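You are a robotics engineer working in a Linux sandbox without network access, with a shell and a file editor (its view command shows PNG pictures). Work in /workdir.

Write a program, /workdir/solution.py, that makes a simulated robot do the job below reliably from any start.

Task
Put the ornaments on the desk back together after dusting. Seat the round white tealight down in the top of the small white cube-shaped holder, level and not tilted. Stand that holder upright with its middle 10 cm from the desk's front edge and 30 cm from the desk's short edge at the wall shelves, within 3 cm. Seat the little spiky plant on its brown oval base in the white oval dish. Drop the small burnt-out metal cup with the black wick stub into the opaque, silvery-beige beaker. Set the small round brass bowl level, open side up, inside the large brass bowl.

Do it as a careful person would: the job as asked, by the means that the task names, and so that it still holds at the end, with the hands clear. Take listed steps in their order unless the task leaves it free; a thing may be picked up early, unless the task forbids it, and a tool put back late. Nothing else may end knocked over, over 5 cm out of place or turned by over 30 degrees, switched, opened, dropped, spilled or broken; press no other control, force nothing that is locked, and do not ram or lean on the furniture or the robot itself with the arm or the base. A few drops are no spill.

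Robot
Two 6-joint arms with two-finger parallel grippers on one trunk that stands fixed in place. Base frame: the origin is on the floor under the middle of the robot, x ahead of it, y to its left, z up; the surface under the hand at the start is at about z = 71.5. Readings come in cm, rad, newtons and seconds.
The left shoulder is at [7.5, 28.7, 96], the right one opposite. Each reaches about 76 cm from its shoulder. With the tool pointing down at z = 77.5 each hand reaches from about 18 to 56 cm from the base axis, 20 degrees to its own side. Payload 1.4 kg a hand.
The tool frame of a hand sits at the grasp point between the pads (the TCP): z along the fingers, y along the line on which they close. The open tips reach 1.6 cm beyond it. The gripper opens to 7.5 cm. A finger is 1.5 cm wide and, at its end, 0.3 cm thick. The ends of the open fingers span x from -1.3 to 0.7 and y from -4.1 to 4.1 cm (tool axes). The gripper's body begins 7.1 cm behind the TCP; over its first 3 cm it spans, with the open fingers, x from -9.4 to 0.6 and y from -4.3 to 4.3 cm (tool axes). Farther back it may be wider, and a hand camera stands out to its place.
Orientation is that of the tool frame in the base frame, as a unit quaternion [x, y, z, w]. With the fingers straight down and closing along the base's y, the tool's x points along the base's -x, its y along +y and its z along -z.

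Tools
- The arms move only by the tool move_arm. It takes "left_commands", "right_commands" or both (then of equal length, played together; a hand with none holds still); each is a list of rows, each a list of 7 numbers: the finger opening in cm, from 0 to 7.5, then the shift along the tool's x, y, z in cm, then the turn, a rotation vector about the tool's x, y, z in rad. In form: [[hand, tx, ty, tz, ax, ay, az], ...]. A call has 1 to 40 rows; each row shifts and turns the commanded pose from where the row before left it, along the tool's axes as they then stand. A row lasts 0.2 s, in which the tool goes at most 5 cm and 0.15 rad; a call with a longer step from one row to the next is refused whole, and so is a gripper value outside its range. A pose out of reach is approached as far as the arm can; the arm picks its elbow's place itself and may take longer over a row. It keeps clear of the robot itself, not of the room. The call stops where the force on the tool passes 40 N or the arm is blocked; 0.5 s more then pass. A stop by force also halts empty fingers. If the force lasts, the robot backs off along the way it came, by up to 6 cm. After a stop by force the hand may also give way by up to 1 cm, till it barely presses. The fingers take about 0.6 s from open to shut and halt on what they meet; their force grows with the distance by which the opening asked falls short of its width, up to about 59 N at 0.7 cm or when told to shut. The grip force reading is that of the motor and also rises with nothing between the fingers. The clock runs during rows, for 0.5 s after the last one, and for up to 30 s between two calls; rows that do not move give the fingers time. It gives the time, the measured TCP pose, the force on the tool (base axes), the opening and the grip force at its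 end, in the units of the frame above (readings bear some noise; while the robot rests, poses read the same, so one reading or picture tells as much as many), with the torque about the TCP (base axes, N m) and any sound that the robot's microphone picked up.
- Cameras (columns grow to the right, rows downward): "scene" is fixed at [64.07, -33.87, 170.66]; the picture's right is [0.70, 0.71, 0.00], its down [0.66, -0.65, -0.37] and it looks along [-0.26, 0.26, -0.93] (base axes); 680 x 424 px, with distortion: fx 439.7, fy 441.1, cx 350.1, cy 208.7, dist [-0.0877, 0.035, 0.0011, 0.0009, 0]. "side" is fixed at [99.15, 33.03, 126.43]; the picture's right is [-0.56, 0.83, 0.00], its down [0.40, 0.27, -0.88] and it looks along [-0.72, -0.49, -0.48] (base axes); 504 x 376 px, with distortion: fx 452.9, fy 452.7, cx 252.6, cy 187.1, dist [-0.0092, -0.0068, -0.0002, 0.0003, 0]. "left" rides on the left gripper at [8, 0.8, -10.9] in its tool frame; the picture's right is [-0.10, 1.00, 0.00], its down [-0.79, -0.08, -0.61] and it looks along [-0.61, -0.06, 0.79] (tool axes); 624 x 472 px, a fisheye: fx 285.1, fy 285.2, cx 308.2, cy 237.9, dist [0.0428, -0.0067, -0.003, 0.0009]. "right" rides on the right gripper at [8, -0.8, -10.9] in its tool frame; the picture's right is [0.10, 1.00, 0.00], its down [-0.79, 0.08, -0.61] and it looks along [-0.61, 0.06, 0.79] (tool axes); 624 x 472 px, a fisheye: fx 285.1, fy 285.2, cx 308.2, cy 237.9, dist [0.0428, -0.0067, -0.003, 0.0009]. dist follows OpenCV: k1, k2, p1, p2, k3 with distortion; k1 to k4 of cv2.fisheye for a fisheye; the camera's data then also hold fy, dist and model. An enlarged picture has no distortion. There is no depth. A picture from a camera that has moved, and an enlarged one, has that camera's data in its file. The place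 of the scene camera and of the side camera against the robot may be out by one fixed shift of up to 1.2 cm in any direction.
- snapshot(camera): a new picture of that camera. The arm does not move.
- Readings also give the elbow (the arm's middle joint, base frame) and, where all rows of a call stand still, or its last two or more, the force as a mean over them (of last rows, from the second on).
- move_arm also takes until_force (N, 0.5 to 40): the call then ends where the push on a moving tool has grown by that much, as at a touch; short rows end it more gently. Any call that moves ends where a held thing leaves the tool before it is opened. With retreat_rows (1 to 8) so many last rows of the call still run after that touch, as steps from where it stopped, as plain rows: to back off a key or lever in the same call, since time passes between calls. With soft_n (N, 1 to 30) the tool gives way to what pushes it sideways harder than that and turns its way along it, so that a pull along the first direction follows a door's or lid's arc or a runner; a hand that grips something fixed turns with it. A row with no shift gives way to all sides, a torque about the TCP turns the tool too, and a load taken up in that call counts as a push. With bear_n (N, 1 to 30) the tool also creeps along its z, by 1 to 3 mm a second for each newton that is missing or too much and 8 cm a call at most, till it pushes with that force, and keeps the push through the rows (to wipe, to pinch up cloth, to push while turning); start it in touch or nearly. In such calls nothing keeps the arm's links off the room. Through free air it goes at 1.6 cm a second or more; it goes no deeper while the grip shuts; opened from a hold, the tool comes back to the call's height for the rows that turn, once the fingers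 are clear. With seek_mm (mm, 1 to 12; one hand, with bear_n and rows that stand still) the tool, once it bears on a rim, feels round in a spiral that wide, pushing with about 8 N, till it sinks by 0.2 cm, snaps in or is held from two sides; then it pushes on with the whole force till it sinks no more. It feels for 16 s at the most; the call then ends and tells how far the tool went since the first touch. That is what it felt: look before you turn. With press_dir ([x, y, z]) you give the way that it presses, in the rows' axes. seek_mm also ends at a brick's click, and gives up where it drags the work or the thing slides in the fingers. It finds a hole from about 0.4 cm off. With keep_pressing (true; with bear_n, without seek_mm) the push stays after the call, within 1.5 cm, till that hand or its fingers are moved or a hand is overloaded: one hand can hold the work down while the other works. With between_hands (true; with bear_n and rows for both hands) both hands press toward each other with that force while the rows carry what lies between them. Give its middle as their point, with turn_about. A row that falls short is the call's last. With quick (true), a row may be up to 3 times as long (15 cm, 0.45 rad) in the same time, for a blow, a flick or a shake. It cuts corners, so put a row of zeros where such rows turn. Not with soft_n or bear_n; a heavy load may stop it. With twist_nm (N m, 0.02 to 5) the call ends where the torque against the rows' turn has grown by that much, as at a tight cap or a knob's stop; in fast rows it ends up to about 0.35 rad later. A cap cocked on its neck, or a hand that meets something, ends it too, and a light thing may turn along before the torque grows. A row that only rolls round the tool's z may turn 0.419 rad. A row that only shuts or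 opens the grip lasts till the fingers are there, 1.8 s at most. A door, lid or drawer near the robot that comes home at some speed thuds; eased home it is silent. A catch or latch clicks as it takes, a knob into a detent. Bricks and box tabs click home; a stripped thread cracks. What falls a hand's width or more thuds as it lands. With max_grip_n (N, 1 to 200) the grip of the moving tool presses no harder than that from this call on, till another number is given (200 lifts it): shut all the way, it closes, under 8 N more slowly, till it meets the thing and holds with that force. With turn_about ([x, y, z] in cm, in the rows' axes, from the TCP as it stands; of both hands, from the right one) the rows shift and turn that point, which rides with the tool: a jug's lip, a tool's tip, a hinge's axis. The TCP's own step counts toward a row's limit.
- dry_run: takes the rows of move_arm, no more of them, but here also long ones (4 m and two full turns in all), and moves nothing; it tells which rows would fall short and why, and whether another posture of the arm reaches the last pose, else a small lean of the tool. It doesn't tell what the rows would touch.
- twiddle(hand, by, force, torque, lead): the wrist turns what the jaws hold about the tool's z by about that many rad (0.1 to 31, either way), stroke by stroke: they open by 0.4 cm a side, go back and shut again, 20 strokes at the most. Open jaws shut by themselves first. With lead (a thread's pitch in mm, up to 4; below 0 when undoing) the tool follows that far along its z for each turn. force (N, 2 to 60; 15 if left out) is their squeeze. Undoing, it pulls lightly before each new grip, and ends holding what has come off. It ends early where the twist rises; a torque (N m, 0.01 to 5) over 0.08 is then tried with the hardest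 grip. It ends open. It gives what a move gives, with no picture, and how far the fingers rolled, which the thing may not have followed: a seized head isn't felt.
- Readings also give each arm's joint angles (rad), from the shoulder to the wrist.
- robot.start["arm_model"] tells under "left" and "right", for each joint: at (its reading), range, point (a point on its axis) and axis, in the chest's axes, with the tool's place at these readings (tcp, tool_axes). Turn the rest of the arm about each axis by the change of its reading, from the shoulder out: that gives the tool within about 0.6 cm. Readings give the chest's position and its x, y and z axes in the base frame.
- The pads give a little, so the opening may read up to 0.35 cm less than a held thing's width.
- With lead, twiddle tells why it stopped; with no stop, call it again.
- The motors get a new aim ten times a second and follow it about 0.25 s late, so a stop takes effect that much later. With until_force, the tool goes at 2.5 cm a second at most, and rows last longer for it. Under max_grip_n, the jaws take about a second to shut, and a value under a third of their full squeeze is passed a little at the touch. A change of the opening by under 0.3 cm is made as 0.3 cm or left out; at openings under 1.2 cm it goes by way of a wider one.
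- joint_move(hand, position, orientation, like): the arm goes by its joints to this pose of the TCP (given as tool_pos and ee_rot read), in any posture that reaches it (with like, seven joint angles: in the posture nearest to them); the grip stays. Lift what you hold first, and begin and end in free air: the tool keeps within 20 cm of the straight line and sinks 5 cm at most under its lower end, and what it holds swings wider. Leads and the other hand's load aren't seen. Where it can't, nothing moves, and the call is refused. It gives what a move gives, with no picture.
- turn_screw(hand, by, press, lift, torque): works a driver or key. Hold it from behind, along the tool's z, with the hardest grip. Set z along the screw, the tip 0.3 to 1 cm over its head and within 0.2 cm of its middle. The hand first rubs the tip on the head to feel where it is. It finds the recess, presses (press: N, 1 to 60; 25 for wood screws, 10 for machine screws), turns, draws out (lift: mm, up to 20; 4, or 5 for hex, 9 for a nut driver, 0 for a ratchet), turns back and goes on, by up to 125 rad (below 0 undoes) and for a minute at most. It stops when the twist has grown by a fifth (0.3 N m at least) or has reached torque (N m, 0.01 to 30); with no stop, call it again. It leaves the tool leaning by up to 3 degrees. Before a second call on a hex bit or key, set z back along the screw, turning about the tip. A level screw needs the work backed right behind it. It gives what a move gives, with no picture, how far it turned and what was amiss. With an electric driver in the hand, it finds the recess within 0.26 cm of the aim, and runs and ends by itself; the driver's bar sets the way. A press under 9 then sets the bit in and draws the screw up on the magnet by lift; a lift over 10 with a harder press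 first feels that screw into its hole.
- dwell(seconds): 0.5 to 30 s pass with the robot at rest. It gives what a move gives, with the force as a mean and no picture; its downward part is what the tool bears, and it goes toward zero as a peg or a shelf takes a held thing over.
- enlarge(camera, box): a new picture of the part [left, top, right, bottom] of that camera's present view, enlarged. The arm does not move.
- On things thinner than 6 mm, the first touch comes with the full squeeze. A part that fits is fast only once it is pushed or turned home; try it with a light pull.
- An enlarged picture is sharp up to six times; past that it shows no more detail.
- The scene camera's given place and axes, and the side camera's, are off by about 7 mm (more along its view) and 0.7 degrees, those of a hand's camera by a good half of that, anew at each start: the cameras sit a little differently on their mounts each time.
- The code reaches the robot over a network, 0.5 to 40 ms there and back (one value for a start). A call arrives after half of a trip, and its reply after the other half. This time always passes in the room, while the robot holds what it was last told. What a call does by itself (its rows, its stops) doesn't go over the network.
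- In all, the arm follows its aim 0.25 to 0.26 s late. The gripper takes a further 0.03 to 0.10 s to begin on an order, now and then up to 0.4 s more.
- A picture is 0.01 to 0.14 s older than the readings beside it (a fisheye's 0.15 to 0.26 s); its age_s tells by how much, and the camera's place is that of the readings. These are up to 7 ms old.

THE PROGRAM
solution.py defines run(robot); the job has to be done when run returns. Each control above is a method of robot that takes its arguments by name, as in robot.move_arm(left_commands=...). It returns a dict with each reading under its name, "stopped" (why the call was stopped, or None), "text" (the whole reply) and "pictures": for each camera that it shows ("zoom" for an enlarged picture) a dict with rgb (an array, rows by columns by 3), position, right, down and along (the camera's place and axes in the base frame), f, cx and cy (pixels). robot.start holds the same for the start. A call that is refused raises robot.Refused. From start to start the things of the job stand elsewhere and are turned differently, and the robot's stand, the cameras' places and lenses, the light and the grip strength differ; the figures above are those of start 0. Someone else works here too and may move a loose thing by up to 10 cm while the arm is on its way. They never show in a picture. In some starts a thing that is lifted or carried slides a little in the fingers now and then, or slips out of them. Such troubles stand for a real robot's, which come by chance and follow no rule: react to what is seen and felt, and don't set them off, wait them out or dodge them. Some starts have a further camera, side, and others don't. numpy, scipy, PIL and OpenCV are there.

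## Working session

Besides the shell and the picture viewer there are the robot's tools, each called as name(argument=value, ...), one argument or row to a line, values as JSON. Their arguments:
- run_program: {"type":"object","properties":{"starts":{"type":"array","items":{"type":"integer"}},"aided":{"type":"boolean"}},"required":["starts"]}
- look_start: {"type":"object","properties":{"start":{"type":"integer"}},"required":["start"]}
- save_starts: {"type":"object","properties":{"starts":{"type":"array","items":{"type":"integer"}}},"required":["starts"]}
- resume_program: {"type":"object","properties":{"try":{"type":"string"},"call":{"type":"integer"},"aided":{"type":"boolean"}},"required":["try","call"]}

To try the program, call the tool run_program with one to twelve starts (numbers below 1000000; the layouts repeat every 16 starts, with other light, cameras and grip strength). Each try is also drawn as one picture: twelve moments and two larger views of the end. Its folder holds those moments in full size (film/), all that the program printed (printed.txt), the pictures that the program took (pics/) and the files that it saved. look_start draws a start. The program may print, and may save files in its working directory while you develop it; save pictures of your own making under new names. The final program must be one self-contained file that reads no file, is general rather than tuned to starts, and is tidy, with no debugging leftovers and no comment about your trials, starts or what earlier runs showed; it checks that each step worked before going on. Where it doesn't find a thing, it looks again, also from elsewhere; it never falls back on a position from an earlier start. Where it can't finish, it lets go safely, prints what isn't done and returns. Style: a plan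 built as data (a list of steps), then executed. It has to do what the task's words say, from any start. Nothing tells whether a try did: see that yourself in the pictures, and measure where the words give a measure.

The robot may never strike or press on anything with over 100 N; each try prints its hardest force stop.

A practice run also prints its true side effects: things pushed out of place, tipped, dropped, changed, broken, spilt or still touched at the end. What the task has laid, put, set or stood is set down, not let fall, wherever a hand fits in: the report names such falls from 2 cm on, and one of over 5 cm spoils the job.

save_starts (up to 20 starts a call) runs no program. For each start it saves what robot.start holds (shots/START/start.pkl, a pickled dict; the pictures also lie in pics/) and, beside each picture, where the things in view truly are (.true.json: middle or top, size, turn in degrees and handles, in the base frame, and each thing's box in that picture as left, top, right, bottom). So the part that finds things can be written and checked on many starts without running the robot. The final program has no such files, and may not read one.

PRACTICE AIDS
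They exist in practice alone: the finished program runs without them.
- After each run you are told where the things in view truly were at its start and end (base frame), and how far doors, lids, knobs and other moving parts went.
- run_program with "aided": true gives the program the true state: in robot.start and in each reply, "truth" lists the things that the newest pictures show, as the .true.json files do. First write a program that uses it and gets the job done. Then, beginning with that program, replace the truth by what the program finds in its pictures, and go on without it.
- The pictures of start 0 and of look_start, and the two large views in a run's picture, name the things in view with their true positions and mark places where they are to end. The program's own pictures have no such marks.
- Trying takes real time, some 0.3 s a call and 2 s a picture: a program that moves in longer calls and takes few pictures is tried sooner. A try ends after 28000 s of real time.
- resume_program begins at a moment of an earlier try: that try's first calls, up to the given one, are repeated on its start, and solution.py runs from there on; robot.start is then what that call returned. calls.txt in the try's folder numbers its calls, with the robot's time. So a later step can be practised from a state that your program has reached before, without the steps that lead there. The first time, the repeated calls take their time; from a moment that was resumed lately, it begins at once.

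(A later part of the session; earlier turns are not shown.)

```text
truly, parts that move: timer dial turns from 0 (shut) to 270 (open) degrees: 0 at the start, 0 to 0 on the way, 0 at the end
right [ 18 -52 102] err [ 0.   0.1 -0.1] [-0.6  0.5  0.1] None [-1.9, 5.7, -3.4] [-1.059, 0.086, 0.0, 1.58, 1.47, 1.583, -0.014] 3.2
left [ 18  52 102] err [-0.21 -0.25  0.04] [-0.   0.3  0. ] None [-2.7, -4.9, -3.9] [-1.068, 0.086, 0.0, 1.576, 1.482, 1.574, -0.021] 6.1
left [53.8  6.3 88. ] err [0.23 0.52 0.54] [-0.2 -0.5  0.8] None [-11.1, 6.6, -1.3] [0.45, 0.808, 0.0, 1.094, 0.761, 1.573, 0.003] 10.3
left [31.7 10.6 87. ] err [ 0.3   0.09 -0.54] [ 0.5  0.2 -0.9] None [7.0, -5.0, -1.4] [0.644, 0.452, 0.0, 1.735, 0.963, 1.576, -0.017] 12.2
left [35.5 34.  90. ] err [-0.24 -0.1   0.29] [ 0.  -0.3  0.2] None [-1.5, -0.8, -1.1] [-0.133, 0.288, 0.0, 1.803, 1.044, 1.571, 0.005] 14.2
left [50. 20. 90.] err [-0.01  0.18  0.07] [-0.5  0.   0.4] None [0.8, 0.2, 0.2] [0.216, 0.745, 0.0, 1.103, 1.115, 1.564, 0.002] 15.9
left [ 18  52 102] err [ 0.39 -0.03  0.02] [ 0.6  0.2 -0.1] None [-3.0, -5.7, -4.3] [-1.052, 0.096, 0.0, 1.564, 1.475, 1.578, -0.007] 19.2
right [ 36.4 -30.9  90. ] err [-0.24 -0.02  0.47] [ 0.8 -0.2 -0.5] None [-5.0, -0.5, -0.9] [-0.038, 0.314, 0.0, 1.761, 1.063, 1.557, 0.0] 21.5
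right [ 31.9 -10.   87. ] err [ 0.06 -0.02  0.03] [ 0.1 -0.3 -0.1] None [-3.9, -4.0, -0.8] [0.656, 0.445, 0.0, 1.719, 0.972, 1.573, 0.002] 23.4
right [48.  -3.3 90. ] err [0.08 0.36 0.26] [ 0.1 -0.4  0.8] None [-10.4, -6.2, -1.3] [0.572, 0.792, 0.0, 1.028, 0.976, 1.573, -0.007] 25.2

start 8: the program ran to its end; ended at 25 s after 27 calls; force stops 0; side effects: none; picture: runs/005_start8/film.png
truly, at the start (base frame, cm): tealight middle [56.2, 16.5, 72.3], turned -69.0 degrees; tealight holder top [43.9, 3.5, 75.3], turned -22.0 degrees; tealight holder middle [43.9, 3.5, 74.5], turned -22.0 degrees; desk top [76.5, -30.0, 71.5], turned -90.0 degrees; air plant middle [38.9, 29.3, 77.2], turned -1.0 degrees; white dish top [51.7, 31.5, 72.1], turned -95.0 degrees; spent tealight middle [38.3, -7.7, 72.3], turned -14.0 degrees; candle glass middle [55.4, -0.3, 76.2], turned 33.0 degrees; small metal bowl middle [40.1, -24.3, 74.2], turned -87.0 degrees; metal bowl top [61.4, -19.2, 71.9], turned -174.0 degrees; oval dish middle [51.7, 31.5, 74.3], turned -95.0 degrees
truly, at the end (base frame, cm): tealight middle [56.2, 16.5, 72.3], turned -69.0 degrees; tealight holder top [43.9, 3.5, 75.3], turned -22.0 degrees; tealight holder middle [43.9, 3.5, 74.5], turned -22.0 degrees; desk top [76.5, -30.0, 71.5], turned -90.0 degrees; air plant middle [38.9, 29.3, 77.2], turned -1.0 degrees; white dish top [51.7, 31.5, 72.1], turned -95.0 degrees; spent tealight middle [38.3, -7.7, 72.3], turned -14.0 degrees; candle glass middle [52.0, -5.9, 76.2], turned 34.0 degrees; small metal bowl middle [40.1, -24.3, 74.2], turned -87.0 degrees; metal bowl top [61.4, -19.2, 71.9], turned -174.0 degrees; massage ball middle [71.0, 4.0, 75.2], turned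 -90.0 degrees; massage ball middle [71.0, 12.0, 75.2], turned -90.0 degrees; ball tray middle [71.0, 8.0, 73.0], turned -90.0 degrees; large metal bowl middle [61.4, -19.2, 75.2], turned -174.0 degrees; resistance tube grip middle [79.8, 14.6, 72.8], turned -90.0 degrees; dumbbell middle [74.0, 25.0, 74.1], turned 5.0 degrees
truly, parts that move: timer dial turns from 0 (shut) to 270 (open) degrees: 0 at the start, 0 to 0 on the way, 0 at the end
right [ 18 -52 102] err [-0.19  0.47 -0.1 ] [ 0.1  0.1 -0.1] None [-1.8, 5.6, -4.1] [-1.065, 0.079, 0.0, 1.59, 1.477, 1.571, -0.016] 3.4
left [ 18  52 102] err [-0.31  0.26  0.03] [ 0.4 -0.   0.4] None [-1.4, -3.1, -1.7] [-1.08, 0.094, 0.0, 1.566, 1.475, 1.574, -0.026] 6.1
left [56.2 16.5 88. ] err [ 0.21 -0.31  0.7 ] [-0.8 -0.5  0.2] None [-11.4, 4.1, -1.3] [0.264, 0.808, 0.0, 1.079, 0.824, 1.562, 0.009] 10.0
left [43.9  3.5 87. ] err [-0.2  -0.13  0.  ] [-0.1  0.1 -0.7] None [-7.7, 5.7, -0.8] [0.614, 0.766, 0.0, 1.189, 0.969, 1.567, -0.005] 11.9
left [38.9 29.3 90. ] err [ 0.06 -0.42 -0.5 ] [0.3 0.5 0.1] None [2.7, -0.5, -0.5] [0.035, 0.438, 0.0, 1.63, 1.082, 1.576, 0.014] 14.2
left [51.7 31.5 90. ] err [-0.05  0.3   0.84] [ 0.2 -0.5 -0. ] None [1.0, -0.7, 0.3] [-0.038, 0.738, 0.0, 1.082, 1.112, 1.573, -0.007] 15.7
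left [ 18  52 102] err [ 0.11  0.09 -0.24] [-0.1  0.1  0.1] None [-2.4, -3.9, -3.8] [-1.066, 0.101, 0.0, 1.571, 1.471, 1.573, -0.017] 18.6
right [ 40.1 -24.3  90. ] err [-0.4  -0.38  0.51] [ 0.1  0.2 -0.4] None [-6.8, -1.7, -0.6] [0.155, 0.468, 0.0, 1.545, 1.133, 1.569, -0.002] 21.3
right [38.3 -7.7 87. ] err [ 0.24 -0.02 -0.19] [ 0.4 -0.4  0.2] None [-6.3, -3.5, -0.3] [0.6, 0.698, 0.0, 1.326, 1.108, 1.569, -0.007] 22.9
right [55.4 -0.3 90. ] err [-0.18  0.23  0.19] [-0.6  0.4  0.6] None [-13.1, -8.0, -3.3] [0.548, 0.883, 0.0, 0.937, 0.719, 1.573, -0.007] 24.7

start 9: the program ran to its end; ended at 24 s after 27 calls; force stops 0; side effects: none; picture: runs/005_start9/film.png
truly, at the start (base frame, cm): tealight middle [36.0, 4.9, 72.3], turned 128.0 degrees; tealight holder top [34.5, -6.8, 75.3], turned 98.0 degrees; tealight holder middle [34.5, -6.8, 74.5], turned 98.0 degrees; desk top [71.5, -40.0, 71.5], turned -90.0 degrees; air plant middle [36.0, 14.5, 77.2], turned 36.0 degrees; white dish top [51.3, 21.8, 72.1], turned -90.0 degrees; spent tealight middle [31.0, -15.6, 72.3], turned -149.0 degrees; candle glass middle [52.7, -7.9, 76.2], turned 129.0 degrees; small metal bowl middle [36.2, -30.2, 74.2], turned -161.0 degrees; metal bowl top [58.0, -29.0, 71.9], turned -90.0 degrees; oval dish middle [51.3, 21.8, 74.3], turned -90.0 degrees; large metal bowl middle [58.0, -29.0, 75.2], turned -90.0 degrees
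truly, at the end (base frame, cm): tealight middle [36.0, 4.9, 72.3], turned 128.0 degrees; tealight holder top [34.5, -6.8, 75.3], turned 98.0 degrees; tealight holder middle [34.5, -6.8, 74.5], turned 98.0 degrees; desk top [71.5, -40.0, 71.5], turned -90.0 degrees; air plant middle [36.0, 14.5, 77.2], turned 36.0 degrees; white dish top [51.3, 21.8, 72.1], turned -90.0 degrees; spent tealight middle [31.0, -15.6, 72.3], turned -149.0 degrees; candle glass middle [52.7, -7.9, 76.2], turned 129.0 degrees; small metal bowl middle [36.2, -30.2, 74.2], turned -161.0 degrees; metal bowl top [58.0, -29.0, 71.9], turned -90.0 degrees; massage ball middle [66.0, -6.0, 75.2], turned -90.0 degrees; massage ball middle [66.0, 2.0, 75.2], turned -90.0 degrees; ball tray middle [66.0, -2.0, 73.0], turned -90.0 degrees; large metal bowl middle [58.0, -29.0, 75.2], turned -90.0 degrees; resistance tube grip middle [74.8, 4.6, 72.8], turned -90.0 degrees; dumbbell middle [69.0, 15.0, 74.1], turned 5.0 degrees
right [ 18 -52 102] err [0.24 0.06 0.16] [-0.3  0.   0.3] None [-2.8, 6.2, -4.1] [-1.058, 0.094, 0.0, 1.56, 1.484, 1.573, -0.016] 2.8
left [ 18  52 102] err [-0.08 -0.24  0.08] [-0.   0.3  0.4] None [-2.1, -4.2, -3.5] [-1.065, 0.087, 0.0, 1.573, 1.484, 1.574, -0.01] 6.1
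left [36.   4.9 88. ] err [-0.44  0.38  0.13] [-0.3 -0.4 -0.1] None [-5.3, 4.7, -0.2] [0.698, 0.651, 0.0, 1.353, 1.131, 1.573, 0.0] 9.8
left [34.5 -6.8 87. ] err [-0.03 -0.11 -0.12] [0.2 0.3 0.1] None [-5.7, 8.0, -1.3] [0.913, 0.784, 0.0, 1.164, 0.972, 1.567, 0.003] 11.1
left [36.  14.5 90. ] err [ 0.37 -0.29 -0.37] [ 0.3  0.3 -0.2] None [2.1, -1.3, -0.1] [0.482, 0.483, 0.0, 1.559, 1.108, 1.574, 0.002] 13.1
left [51.3 21.8 90. ] err [-0.26  0.19  0.79] [ 0.  -0.8 -0.4] None [-10.0, 1.2, -3.1] [0.178, 0.723, 0.0, 1.114, 1.08, 1.573, -0.009] 14.6
left [ 18  52 102] err [ 0.43 -0.23 -0.11] [-0.1  0.2  0.5] None [-0.6, -1.2, -2.6] [-1.051, 0.098, 0.0, 1.569, 1.478, 1.574, 0.003] 17.9
right [ 36.2 -30.2  90. ] err [-0.45  0.06 -0.14] [ 0.5  0.1 -0.8] None [-5.0, -0.4, -0.8] [-0.01, 0.309, 0.0, 1.794, 1.04, 1.564, 0.01] 20.3
right [ 31.  -15.6  87. ] err [0.43 0.13 0.37] [ 0.4 -0.5  0.2] None [-0.1, 0.2, 0.2] [0.52, 0.314, 0.0, 1.892, 0.927, 1.569, -0.007] 21.8
right [52.7 -7.9 90. ] err [-0.41  0.23 -0.28] [-0.4 -0.1  1.2] None [-12.1, -4.4, -2.6] [0.452, 0.791, 0.0, 1.061, 0.885, 1.573, -0.012] 23.8

start 10: the program ran to its end; ended at 25 s after 27 calls; force stops 0; side effects: none; picture: runs/005_start10/film.png
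truly, at the start (base frame, cm): tealight middle [36.7, 9.3, 72.3], turned 54.0 degrees; tealight holder top [31.5, -11.9, 75.3], turned -174.0 degrees; tealight holder middle [31.5, -11.9, 74.5], turned -174.0 degrees; desk top [71.5, -35.0, 71.5], turned -90.0 degrees; air plant middle [32.9, 29.2, 77.2], turned -110.0 degrees; white dish top [50.1, 28.4, 72.1], turned -107.0 degrees; spent tealight middle [39.2, -14.0, 72.3], turned -150.0 degrees; candle glass middle [48.3, -1.7, 76.2], turned 94.0 degrees; small metal bowl middle [36.0, -34.4, 74.2], turned 86.0 degrees; metal bowl top [58.0, -24.0, 71.9], turned -90.0 degrees; oval dish middle [50.1, 28.4, 74.3], turned -107.0 degrees; large metal bowl middle [58.0, -24.0, 75.2], turned -90.0 degrees; massage ball middle [66.0, 7.0, 75.2], turned -90.0 degrees; massage ball middle [66.0, -1.0, 75.2], turned -90.0 degrees
truly, at the end (base frame, cm): tealight middle [36.7, 9.3, 72.3], turned 54.0 degrees; tealight holder top [31.5, -11.9, 75.3], turned -174.0 degrees; tealight holder middle [31.5, -11.9, 74.5], turned -174.0 degrees; desk top [71.5, -35.0, 71.5], turned -90.0 degrees; air plant middle [32.9, 29.2, 77.2], turned -110.0 degrees; white dish top [50.1, 28.4, 72.1], turned -107.0 degrees; spent tealight middle [39.2, -14.0, 72.3], turned -150.0 degrees; candle glass middle [48.3, -1.7, 76.2], turned 94.0 degrees; small metal bowl middle [36.0, -34.4, 74.2], turned 86.0 degrees; metal bowl top [58.0, -24.0, 71.9], turned -90.0 degrees; massage ball middle [66.0, -1.0, 75.2], turned -90.0 degrees; massage ball middle [66.0, 7.0, 75.2], turned -90.0 degrees; ball tray middle [66.0, 3.0, 73.0], turned -90.0 degrees; large metal bowl middle [58.0, -24.0, 75.2], turned -90.0 degrees; resistance tube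 grip middle [74.8, 9.6, 72.8], turned -90.0 degrees; dumbbell middle [69.0, 20.0, 74.1], turned 5.0 degrees
truly, parts that move: timer dial turns from 0 (shut) to 270 (open) degrees: 0 at the start, 0 to 0 on the way, 0 at the end
right [ 18 -52 102] err [ 0.05 -0.02 -0.03] [-0.3  0.  -0.2] None [-1.1, 4.8, -3.1] [-1.066, 0.094, 0.0, 1.569, 1.477, 1.573, -0.016] 3.0
left [ 18  52 102] err [ 0.11 -0.16  0.03] [ 0.6 -0.1  0. ] None [0.8, 0.0, 0.2] [-1.061, 0.084, 0.0, 1.576, 1.473, 1.574, -0.012] 6.1
left [36.7  9.3 88. ] err [-0.24 -0.02  0.51] [-0.9 -0.1  0.6] None [-8.1, 4.9, -2.0] [0.592, 0.578, 0.0, 1.456, 1.1, 1.559, 0.009] 9.5
left [ 31.5 -11.9  87. ] err [-0.21  0.25  0.23] [-0.   0.6 -0.2] None [-5.3, 9.8, -1.7] [1.021, 0.778, 0.0, 1.164, 0.887, 1.56, -0.003] 11.6
left [32.9 29.2 90. ] err [ 0.04 -0.31 -0.39] [ 0.1 -0.3 -0.5] None [-4.7, -0.4, -2.2] [0.042, 0.206, 0.0, 1.936, 0.997, 1.573, 0.003] 14.5
left [50.1 28.4 90. ] err [ 0.37 -0.08  0.36] [ 0.  -0.6  0.1] None [-11.2, 0.4, -2.7] [0.038, 0.749, 0.0, 1.086, 1.154, 1.574, 0.005] 16.0
left [ 18  52 102] err [0.2  0.08 0.53] [ 0.6  0.6 -0.1] None [-3.1, -6.0, -4.8] [-1.056, 0.103, 0.0, 1.536, 1.499, 1.585, -0.01] 19.0
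right [ 36.  -34.4  90. ] err [-0.3  -0.11  0.22] [ 0.4  0.2 -0.4] None [-4.0, -0.2, 0.3] [-0.154, 0.319, 0.0, 1.766, 1.061, 1.566, -0.002] 21.1
right [ 39.2 -14.   87. ] err [0.05 0.3  0.17] [ 0.3 -0.6  0. ] None [-7.1, -4.4, -0.8] [0.456, 0.595, 0.0, 1.482, 1.052, 1.571, 0.005] 23.0
right [48.3 -1.7 90. ] err [-0.15 -0.11 -0.06] [-0.3  0.5  0.2] None [-2.7, -2.8, -0.6] [0.59, 0.799, 0.0, 1.03, 0.942, 1.571, -0.002] 24.7

start 11: the program ran to its end; ended at 22 s after 25 calls; force stops 0; side effects: none; picture: runs/005_start11/film.png
truly, at the start (base frame, cm): tealight middle [37.7, 6.6, 72.3], turned 36.0 degrees; tealight holder top [39.4, -0.9, 75.3], turned 63.0 degrees; tealight holder middle [39.4, -0.9, 74.5], turned 63.0 degrees; desk top [76.5, -35.0, 71.5], turned -90.0 degrees; air plant middle [38.1, 30.1, 77.2], turned -115.0 degrees; white dish top [55.0, 20.0, 72.1], turned -90.0 degrees; spent tealight middle [36.1, -9.3, 72.3], turned 79.0 degrees; candle glass middle [50.1, -4.0, 76.2], turned 91.0 degrees; small metal bowl middle [42.5, -24.0, 74.2], turned -90.0 degrees; metal bowl top [63.0, -24.0, 71.9], turned -90.0 degrees; large metal bowl middle [63.0, -24.0, 75.2], turned -90.0 degrees
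truly, at the end (base frame, cm): tealight middle [37.7, 6.6, 72.3], turned 36.0 degrees; tealight holder top [39.4, -0.9, 75.3], turned 63.0 degrees; tealight holder middle [39.4, -0.9, 74.5], turned 63.0 degrees; desk top [76.5, -35.0, 71.5], turned -90.0 degrees; air plant middle [38.1, 30.1, 77.2], turned -115.0 degrees; white dish top [55.0, 20.0, 72.1], turned -90.0 degrees; spent tealight middle [36.1, -9.3, 72.3], turned 79.0 degrees; candle glass middle [50.1, -4.0, 76.2], turned 91.0 degrees; small metal bowl middle [42.5, -24.0, 74.2], turned -90.0 degrees; metal bowl top [63.0, -24.0, 71.9], turned -90.0 degrees; massage ball middle [71.0, -1.0, 75.2], turned -90.0 degrees; massage ball middle [71.0, 7.0, 75.2], turned -90.0 degrees; ball tray middle [71.0, 3.0, 73.0], turned -90.0 degrees; oval dish middle [55.0, 20.0, 74.3], turned -90.0 degrees; large metal bowl middle [63.0, -24.0, 75.2], turned -90.0 degrees; resistance tube grip middle [79.8, 9.6, 72.8], turned -90.0 degrees
truly, parts that move: timer dial turns from 0 (shut) to 270 (open) degrees: 0 at the start, 0 to 0 on the way, 0 at the end
right [ 18 -52 102] err [-0.03  0.09 -0.04] [-0.5  0.1 -0.1] None [-2.1, 5.2, -3.2] [-1.065, 0.086, 0.0, 1.576, 1.473, 1.576, -0.016] 3.0
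left [ 18  52 102] err [ 0.09 -0.06  0.04] [ 0.2 -0.1 -0.6] None [-1.0, -3.4, -2.5] [-1.061, 0.091, 0.0, 1.569, 1.477, 1.571, -0.026] 5.4
left [37.7  6.6 88. ] err [0.37 0.36 0.29] [-0.8 -0.5  1.3] None [-7.0, 4.7, -1.3] [0.62, 0.684, 0.0, 1.29, 1.154, 1.566, 0.007] 9.2
left [39.4 -0.9 87. ] err [-0.05 -0.06  0.01] [ 0.2  0.5 -0.4] None [3.7, -4.1, 1.0] [0.747, 0.773, 0.0, 1.173, 1.011, 1.567, -0.005] 10.5
left [38.1 30.1 90. ] err [ 0.03 -0.18 -0.54] [ 0.2  0.3 -0.3] None [-0.6, -2.6, -0.4] [0.003, 0.403, 0.0, 1.682, 1.061, 1.574, 0.002] 12.8
left [ 18  52 102] err [-0.03 -0.13  0.38] [ 0.5 -0.2  0.2] None [-1.3, -3.7, -3.5] [-1.066, 0.084, 0.0, 1.562, 1.485, 1.573, -0.016] 15.4
right [ 42.5 -24.   90. ] err [-0.13  0.08  0.46] [ 0.6 -0.1 -0.4] None [4.0, 1.5, 1.6] [0.161, 0.571, 0.0, 1.388, 1.182, 1.56, 0.005] 18.3
right [36.1 -9.3 87. ] err [-0.06 -0.02  0.  ] [ 0.4 -0.1  0.3] None [-6.4, -5.2, -0.3] [0.602, 0.583, 0.0, 1.508, 1.045, 1.566, -0.007] 19.9
right [50.1 -4.  90. ] err [-0.23  0.05 -0.1 ] [-0.5  0.6  0.3] None [-9.6, -5.1, -2.2] [0.536, 0.806, 0.0, 1.019, 0.939, 1.571, -0.002] 21.5

start 12: the program ran to its end; ended at 24 s after 27 calls; force stops 0; side effects: none; picture: runs/005_start12/film.png
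truly, at the start (base frame, cm): tealight middle [36.4, 7.8, 72.3], turned -77.0 degrees; tealight holder top [39.5, -7.9, 75.3], turned 143.0 degrees; tealight holder middle [39.5, -7.9, 74.5], turned 143.0 degrees; desk top [71.5, -40.0, 71.5], turned -90.0 degrees; air plant middle [34.8, 19.1, 77.2], turned -78.0 degrees; white dish top [51.3, 23.1, 72.1], turned 97.0 degrees; spent tealight middle [30.9, -15.6, 72.3], turned 164.0 degrees; candle glass middle [52.5, -2.9, 76.2], turned 87.0 degrees; small metal bowl middle [37.5, -29.0, 74.2], turned -90.0 degrees; metal bowl top [58.0, -29.0, 71.9], turned -90.0 degrees; large metal bowl middle [58.0, -29.0, 75.2], turned -90.0 degrees; oval dish middle [51.3, 23.1, 74.3], turned 97.0 degrees
truly, at the end (base frame, cm): tealight middle [36.4, 7.8, 72.3], turned -77.0 degrees; tealight holder top [39.5, -7.9, 75.3], turned 143.0 degrees; tealight holder middle [39.5, -7.9, 74.5], turned 143.0 degrees; desk top [71.5, -40.0, 71.5], turned -90.0 degrees; air plant middle [34.8, 19.1, 77.2], turned -78.0 degrees; white dish top [51.3, 23.1, 72.1], turned 97.0 degrees; spent tealight middle [30.9, -15.6, 72.3], turned 164.0 degrees; candle glass middle [52.5, -2.9, 76.2], turned 87.0 degrees; small metal bowl middle [37.5, -29.0, 74.2], turned -90.0 degrees; metal bowl top [58.0, -29.0, 71.9], turned -90.0 degrees; massage ball middle [66.0, -6.0, 75.2], turned -90.0 degrees; massage ball middle [66.0, 2.0, 75.2], turned -90.0 degrees; ball tray middle [66.0, -2.0, 73.0], turned -90.0 degrees; dumbbell middle [69.0, 15.0, 74.1], turned 5.0 degrees; resistance tube grip middle [74.8, 4.6, 72.8], turned -90.0 degrees; large metal bowl middle [58.0, -29.0, 75.2], turned -90.0 degrees
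right [ 18 -52 102] err [-0.2   0.05  0.08] [-0.   0.2 -0.4] None [-2.8, 6.8, -5.4] [-1.072, 0.091, 0.0, 1.569, 1.484, 1.574, -0.019] 2.8
left [ 18  52 102] err [-0.09 -0.13  0.  ] [ 0.1  0.1 -0.5] None [-0.3, -1.2, 0.0] [-1.066, 0.087, 0.0, 1.574, 1.477, 1.573, -0.03] 5.1
left [36.4  7.8 88. ] err [0.31 0.6  0.43] [-0.5 -0.3  1.1] None [-0.3, 0.1, -0.7] [0.611, 0.607, 0.0, 1.41, 1.115, 1.567, -0.002] 9.0
left [39.5 -7.9 87. ] err [-0.34 -0.2  -0.2 ] [ 0.1  0.5 -0.5] None [-6.8, 9.3, -0.3] [0.853, 0.812, 0.0, 1.131, 0.838, 1.566, 0.0] 10.6
left [34.8 19.1 90. ] err [ 0.35 -0.55 -0.42] [ 0.1 -0.1 -0. ] None [6.0, -3.5, 0.0] [0.374, 0.365, 0.0, 1.728, 1.047, 1.573, 0.01] 12.8
left [51.3 23.1 90. ] err [-0.28  0.09  0.77] [ 0.2 -0.4 -0.5] None [-13.3, 1.8, -2.4] [0.152, 0.731, 0.0, 1.1, 1.103, 1.574, -0.009] 14.3
left [ 18  52 102] err [ 0.08  0.   -0.23] [-0.2  0.1  0.9] None [-0.9, -6.4, -4.6] [-1.066, 0.099, 0.0, 1.573, 1.475, 1.571, -0.005] 17.6
right [ 37.5 -29.   90. ] err [-0.39  0.45  0.21] [ 0.6 -0.1 -0.3] None [-5.6, -0.9, -2.5] [0.04, 0.353, 0.0, 1.719, 1.068, 1.562, 0.014] 20.1
right [ 30.9 -15.6  87. ] err [ 0.25  0.11 -0.12] [0.2 0.2 0.4] None [1.3, -0.3, -0.3] [0.524, 0.321, 0.0, 1.902, 0.918, 1.567, -0.01] 21.7
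right [52.5 -2.9 90. ] err [-0.3  -0.55  0.07] [-0.3 -0.3 -0.1] None [-11.0, -5.7, -2.5] [0.524, 0.794, 0.0, 1.061, 0.803, 1.576, -0.005] 23.9
```

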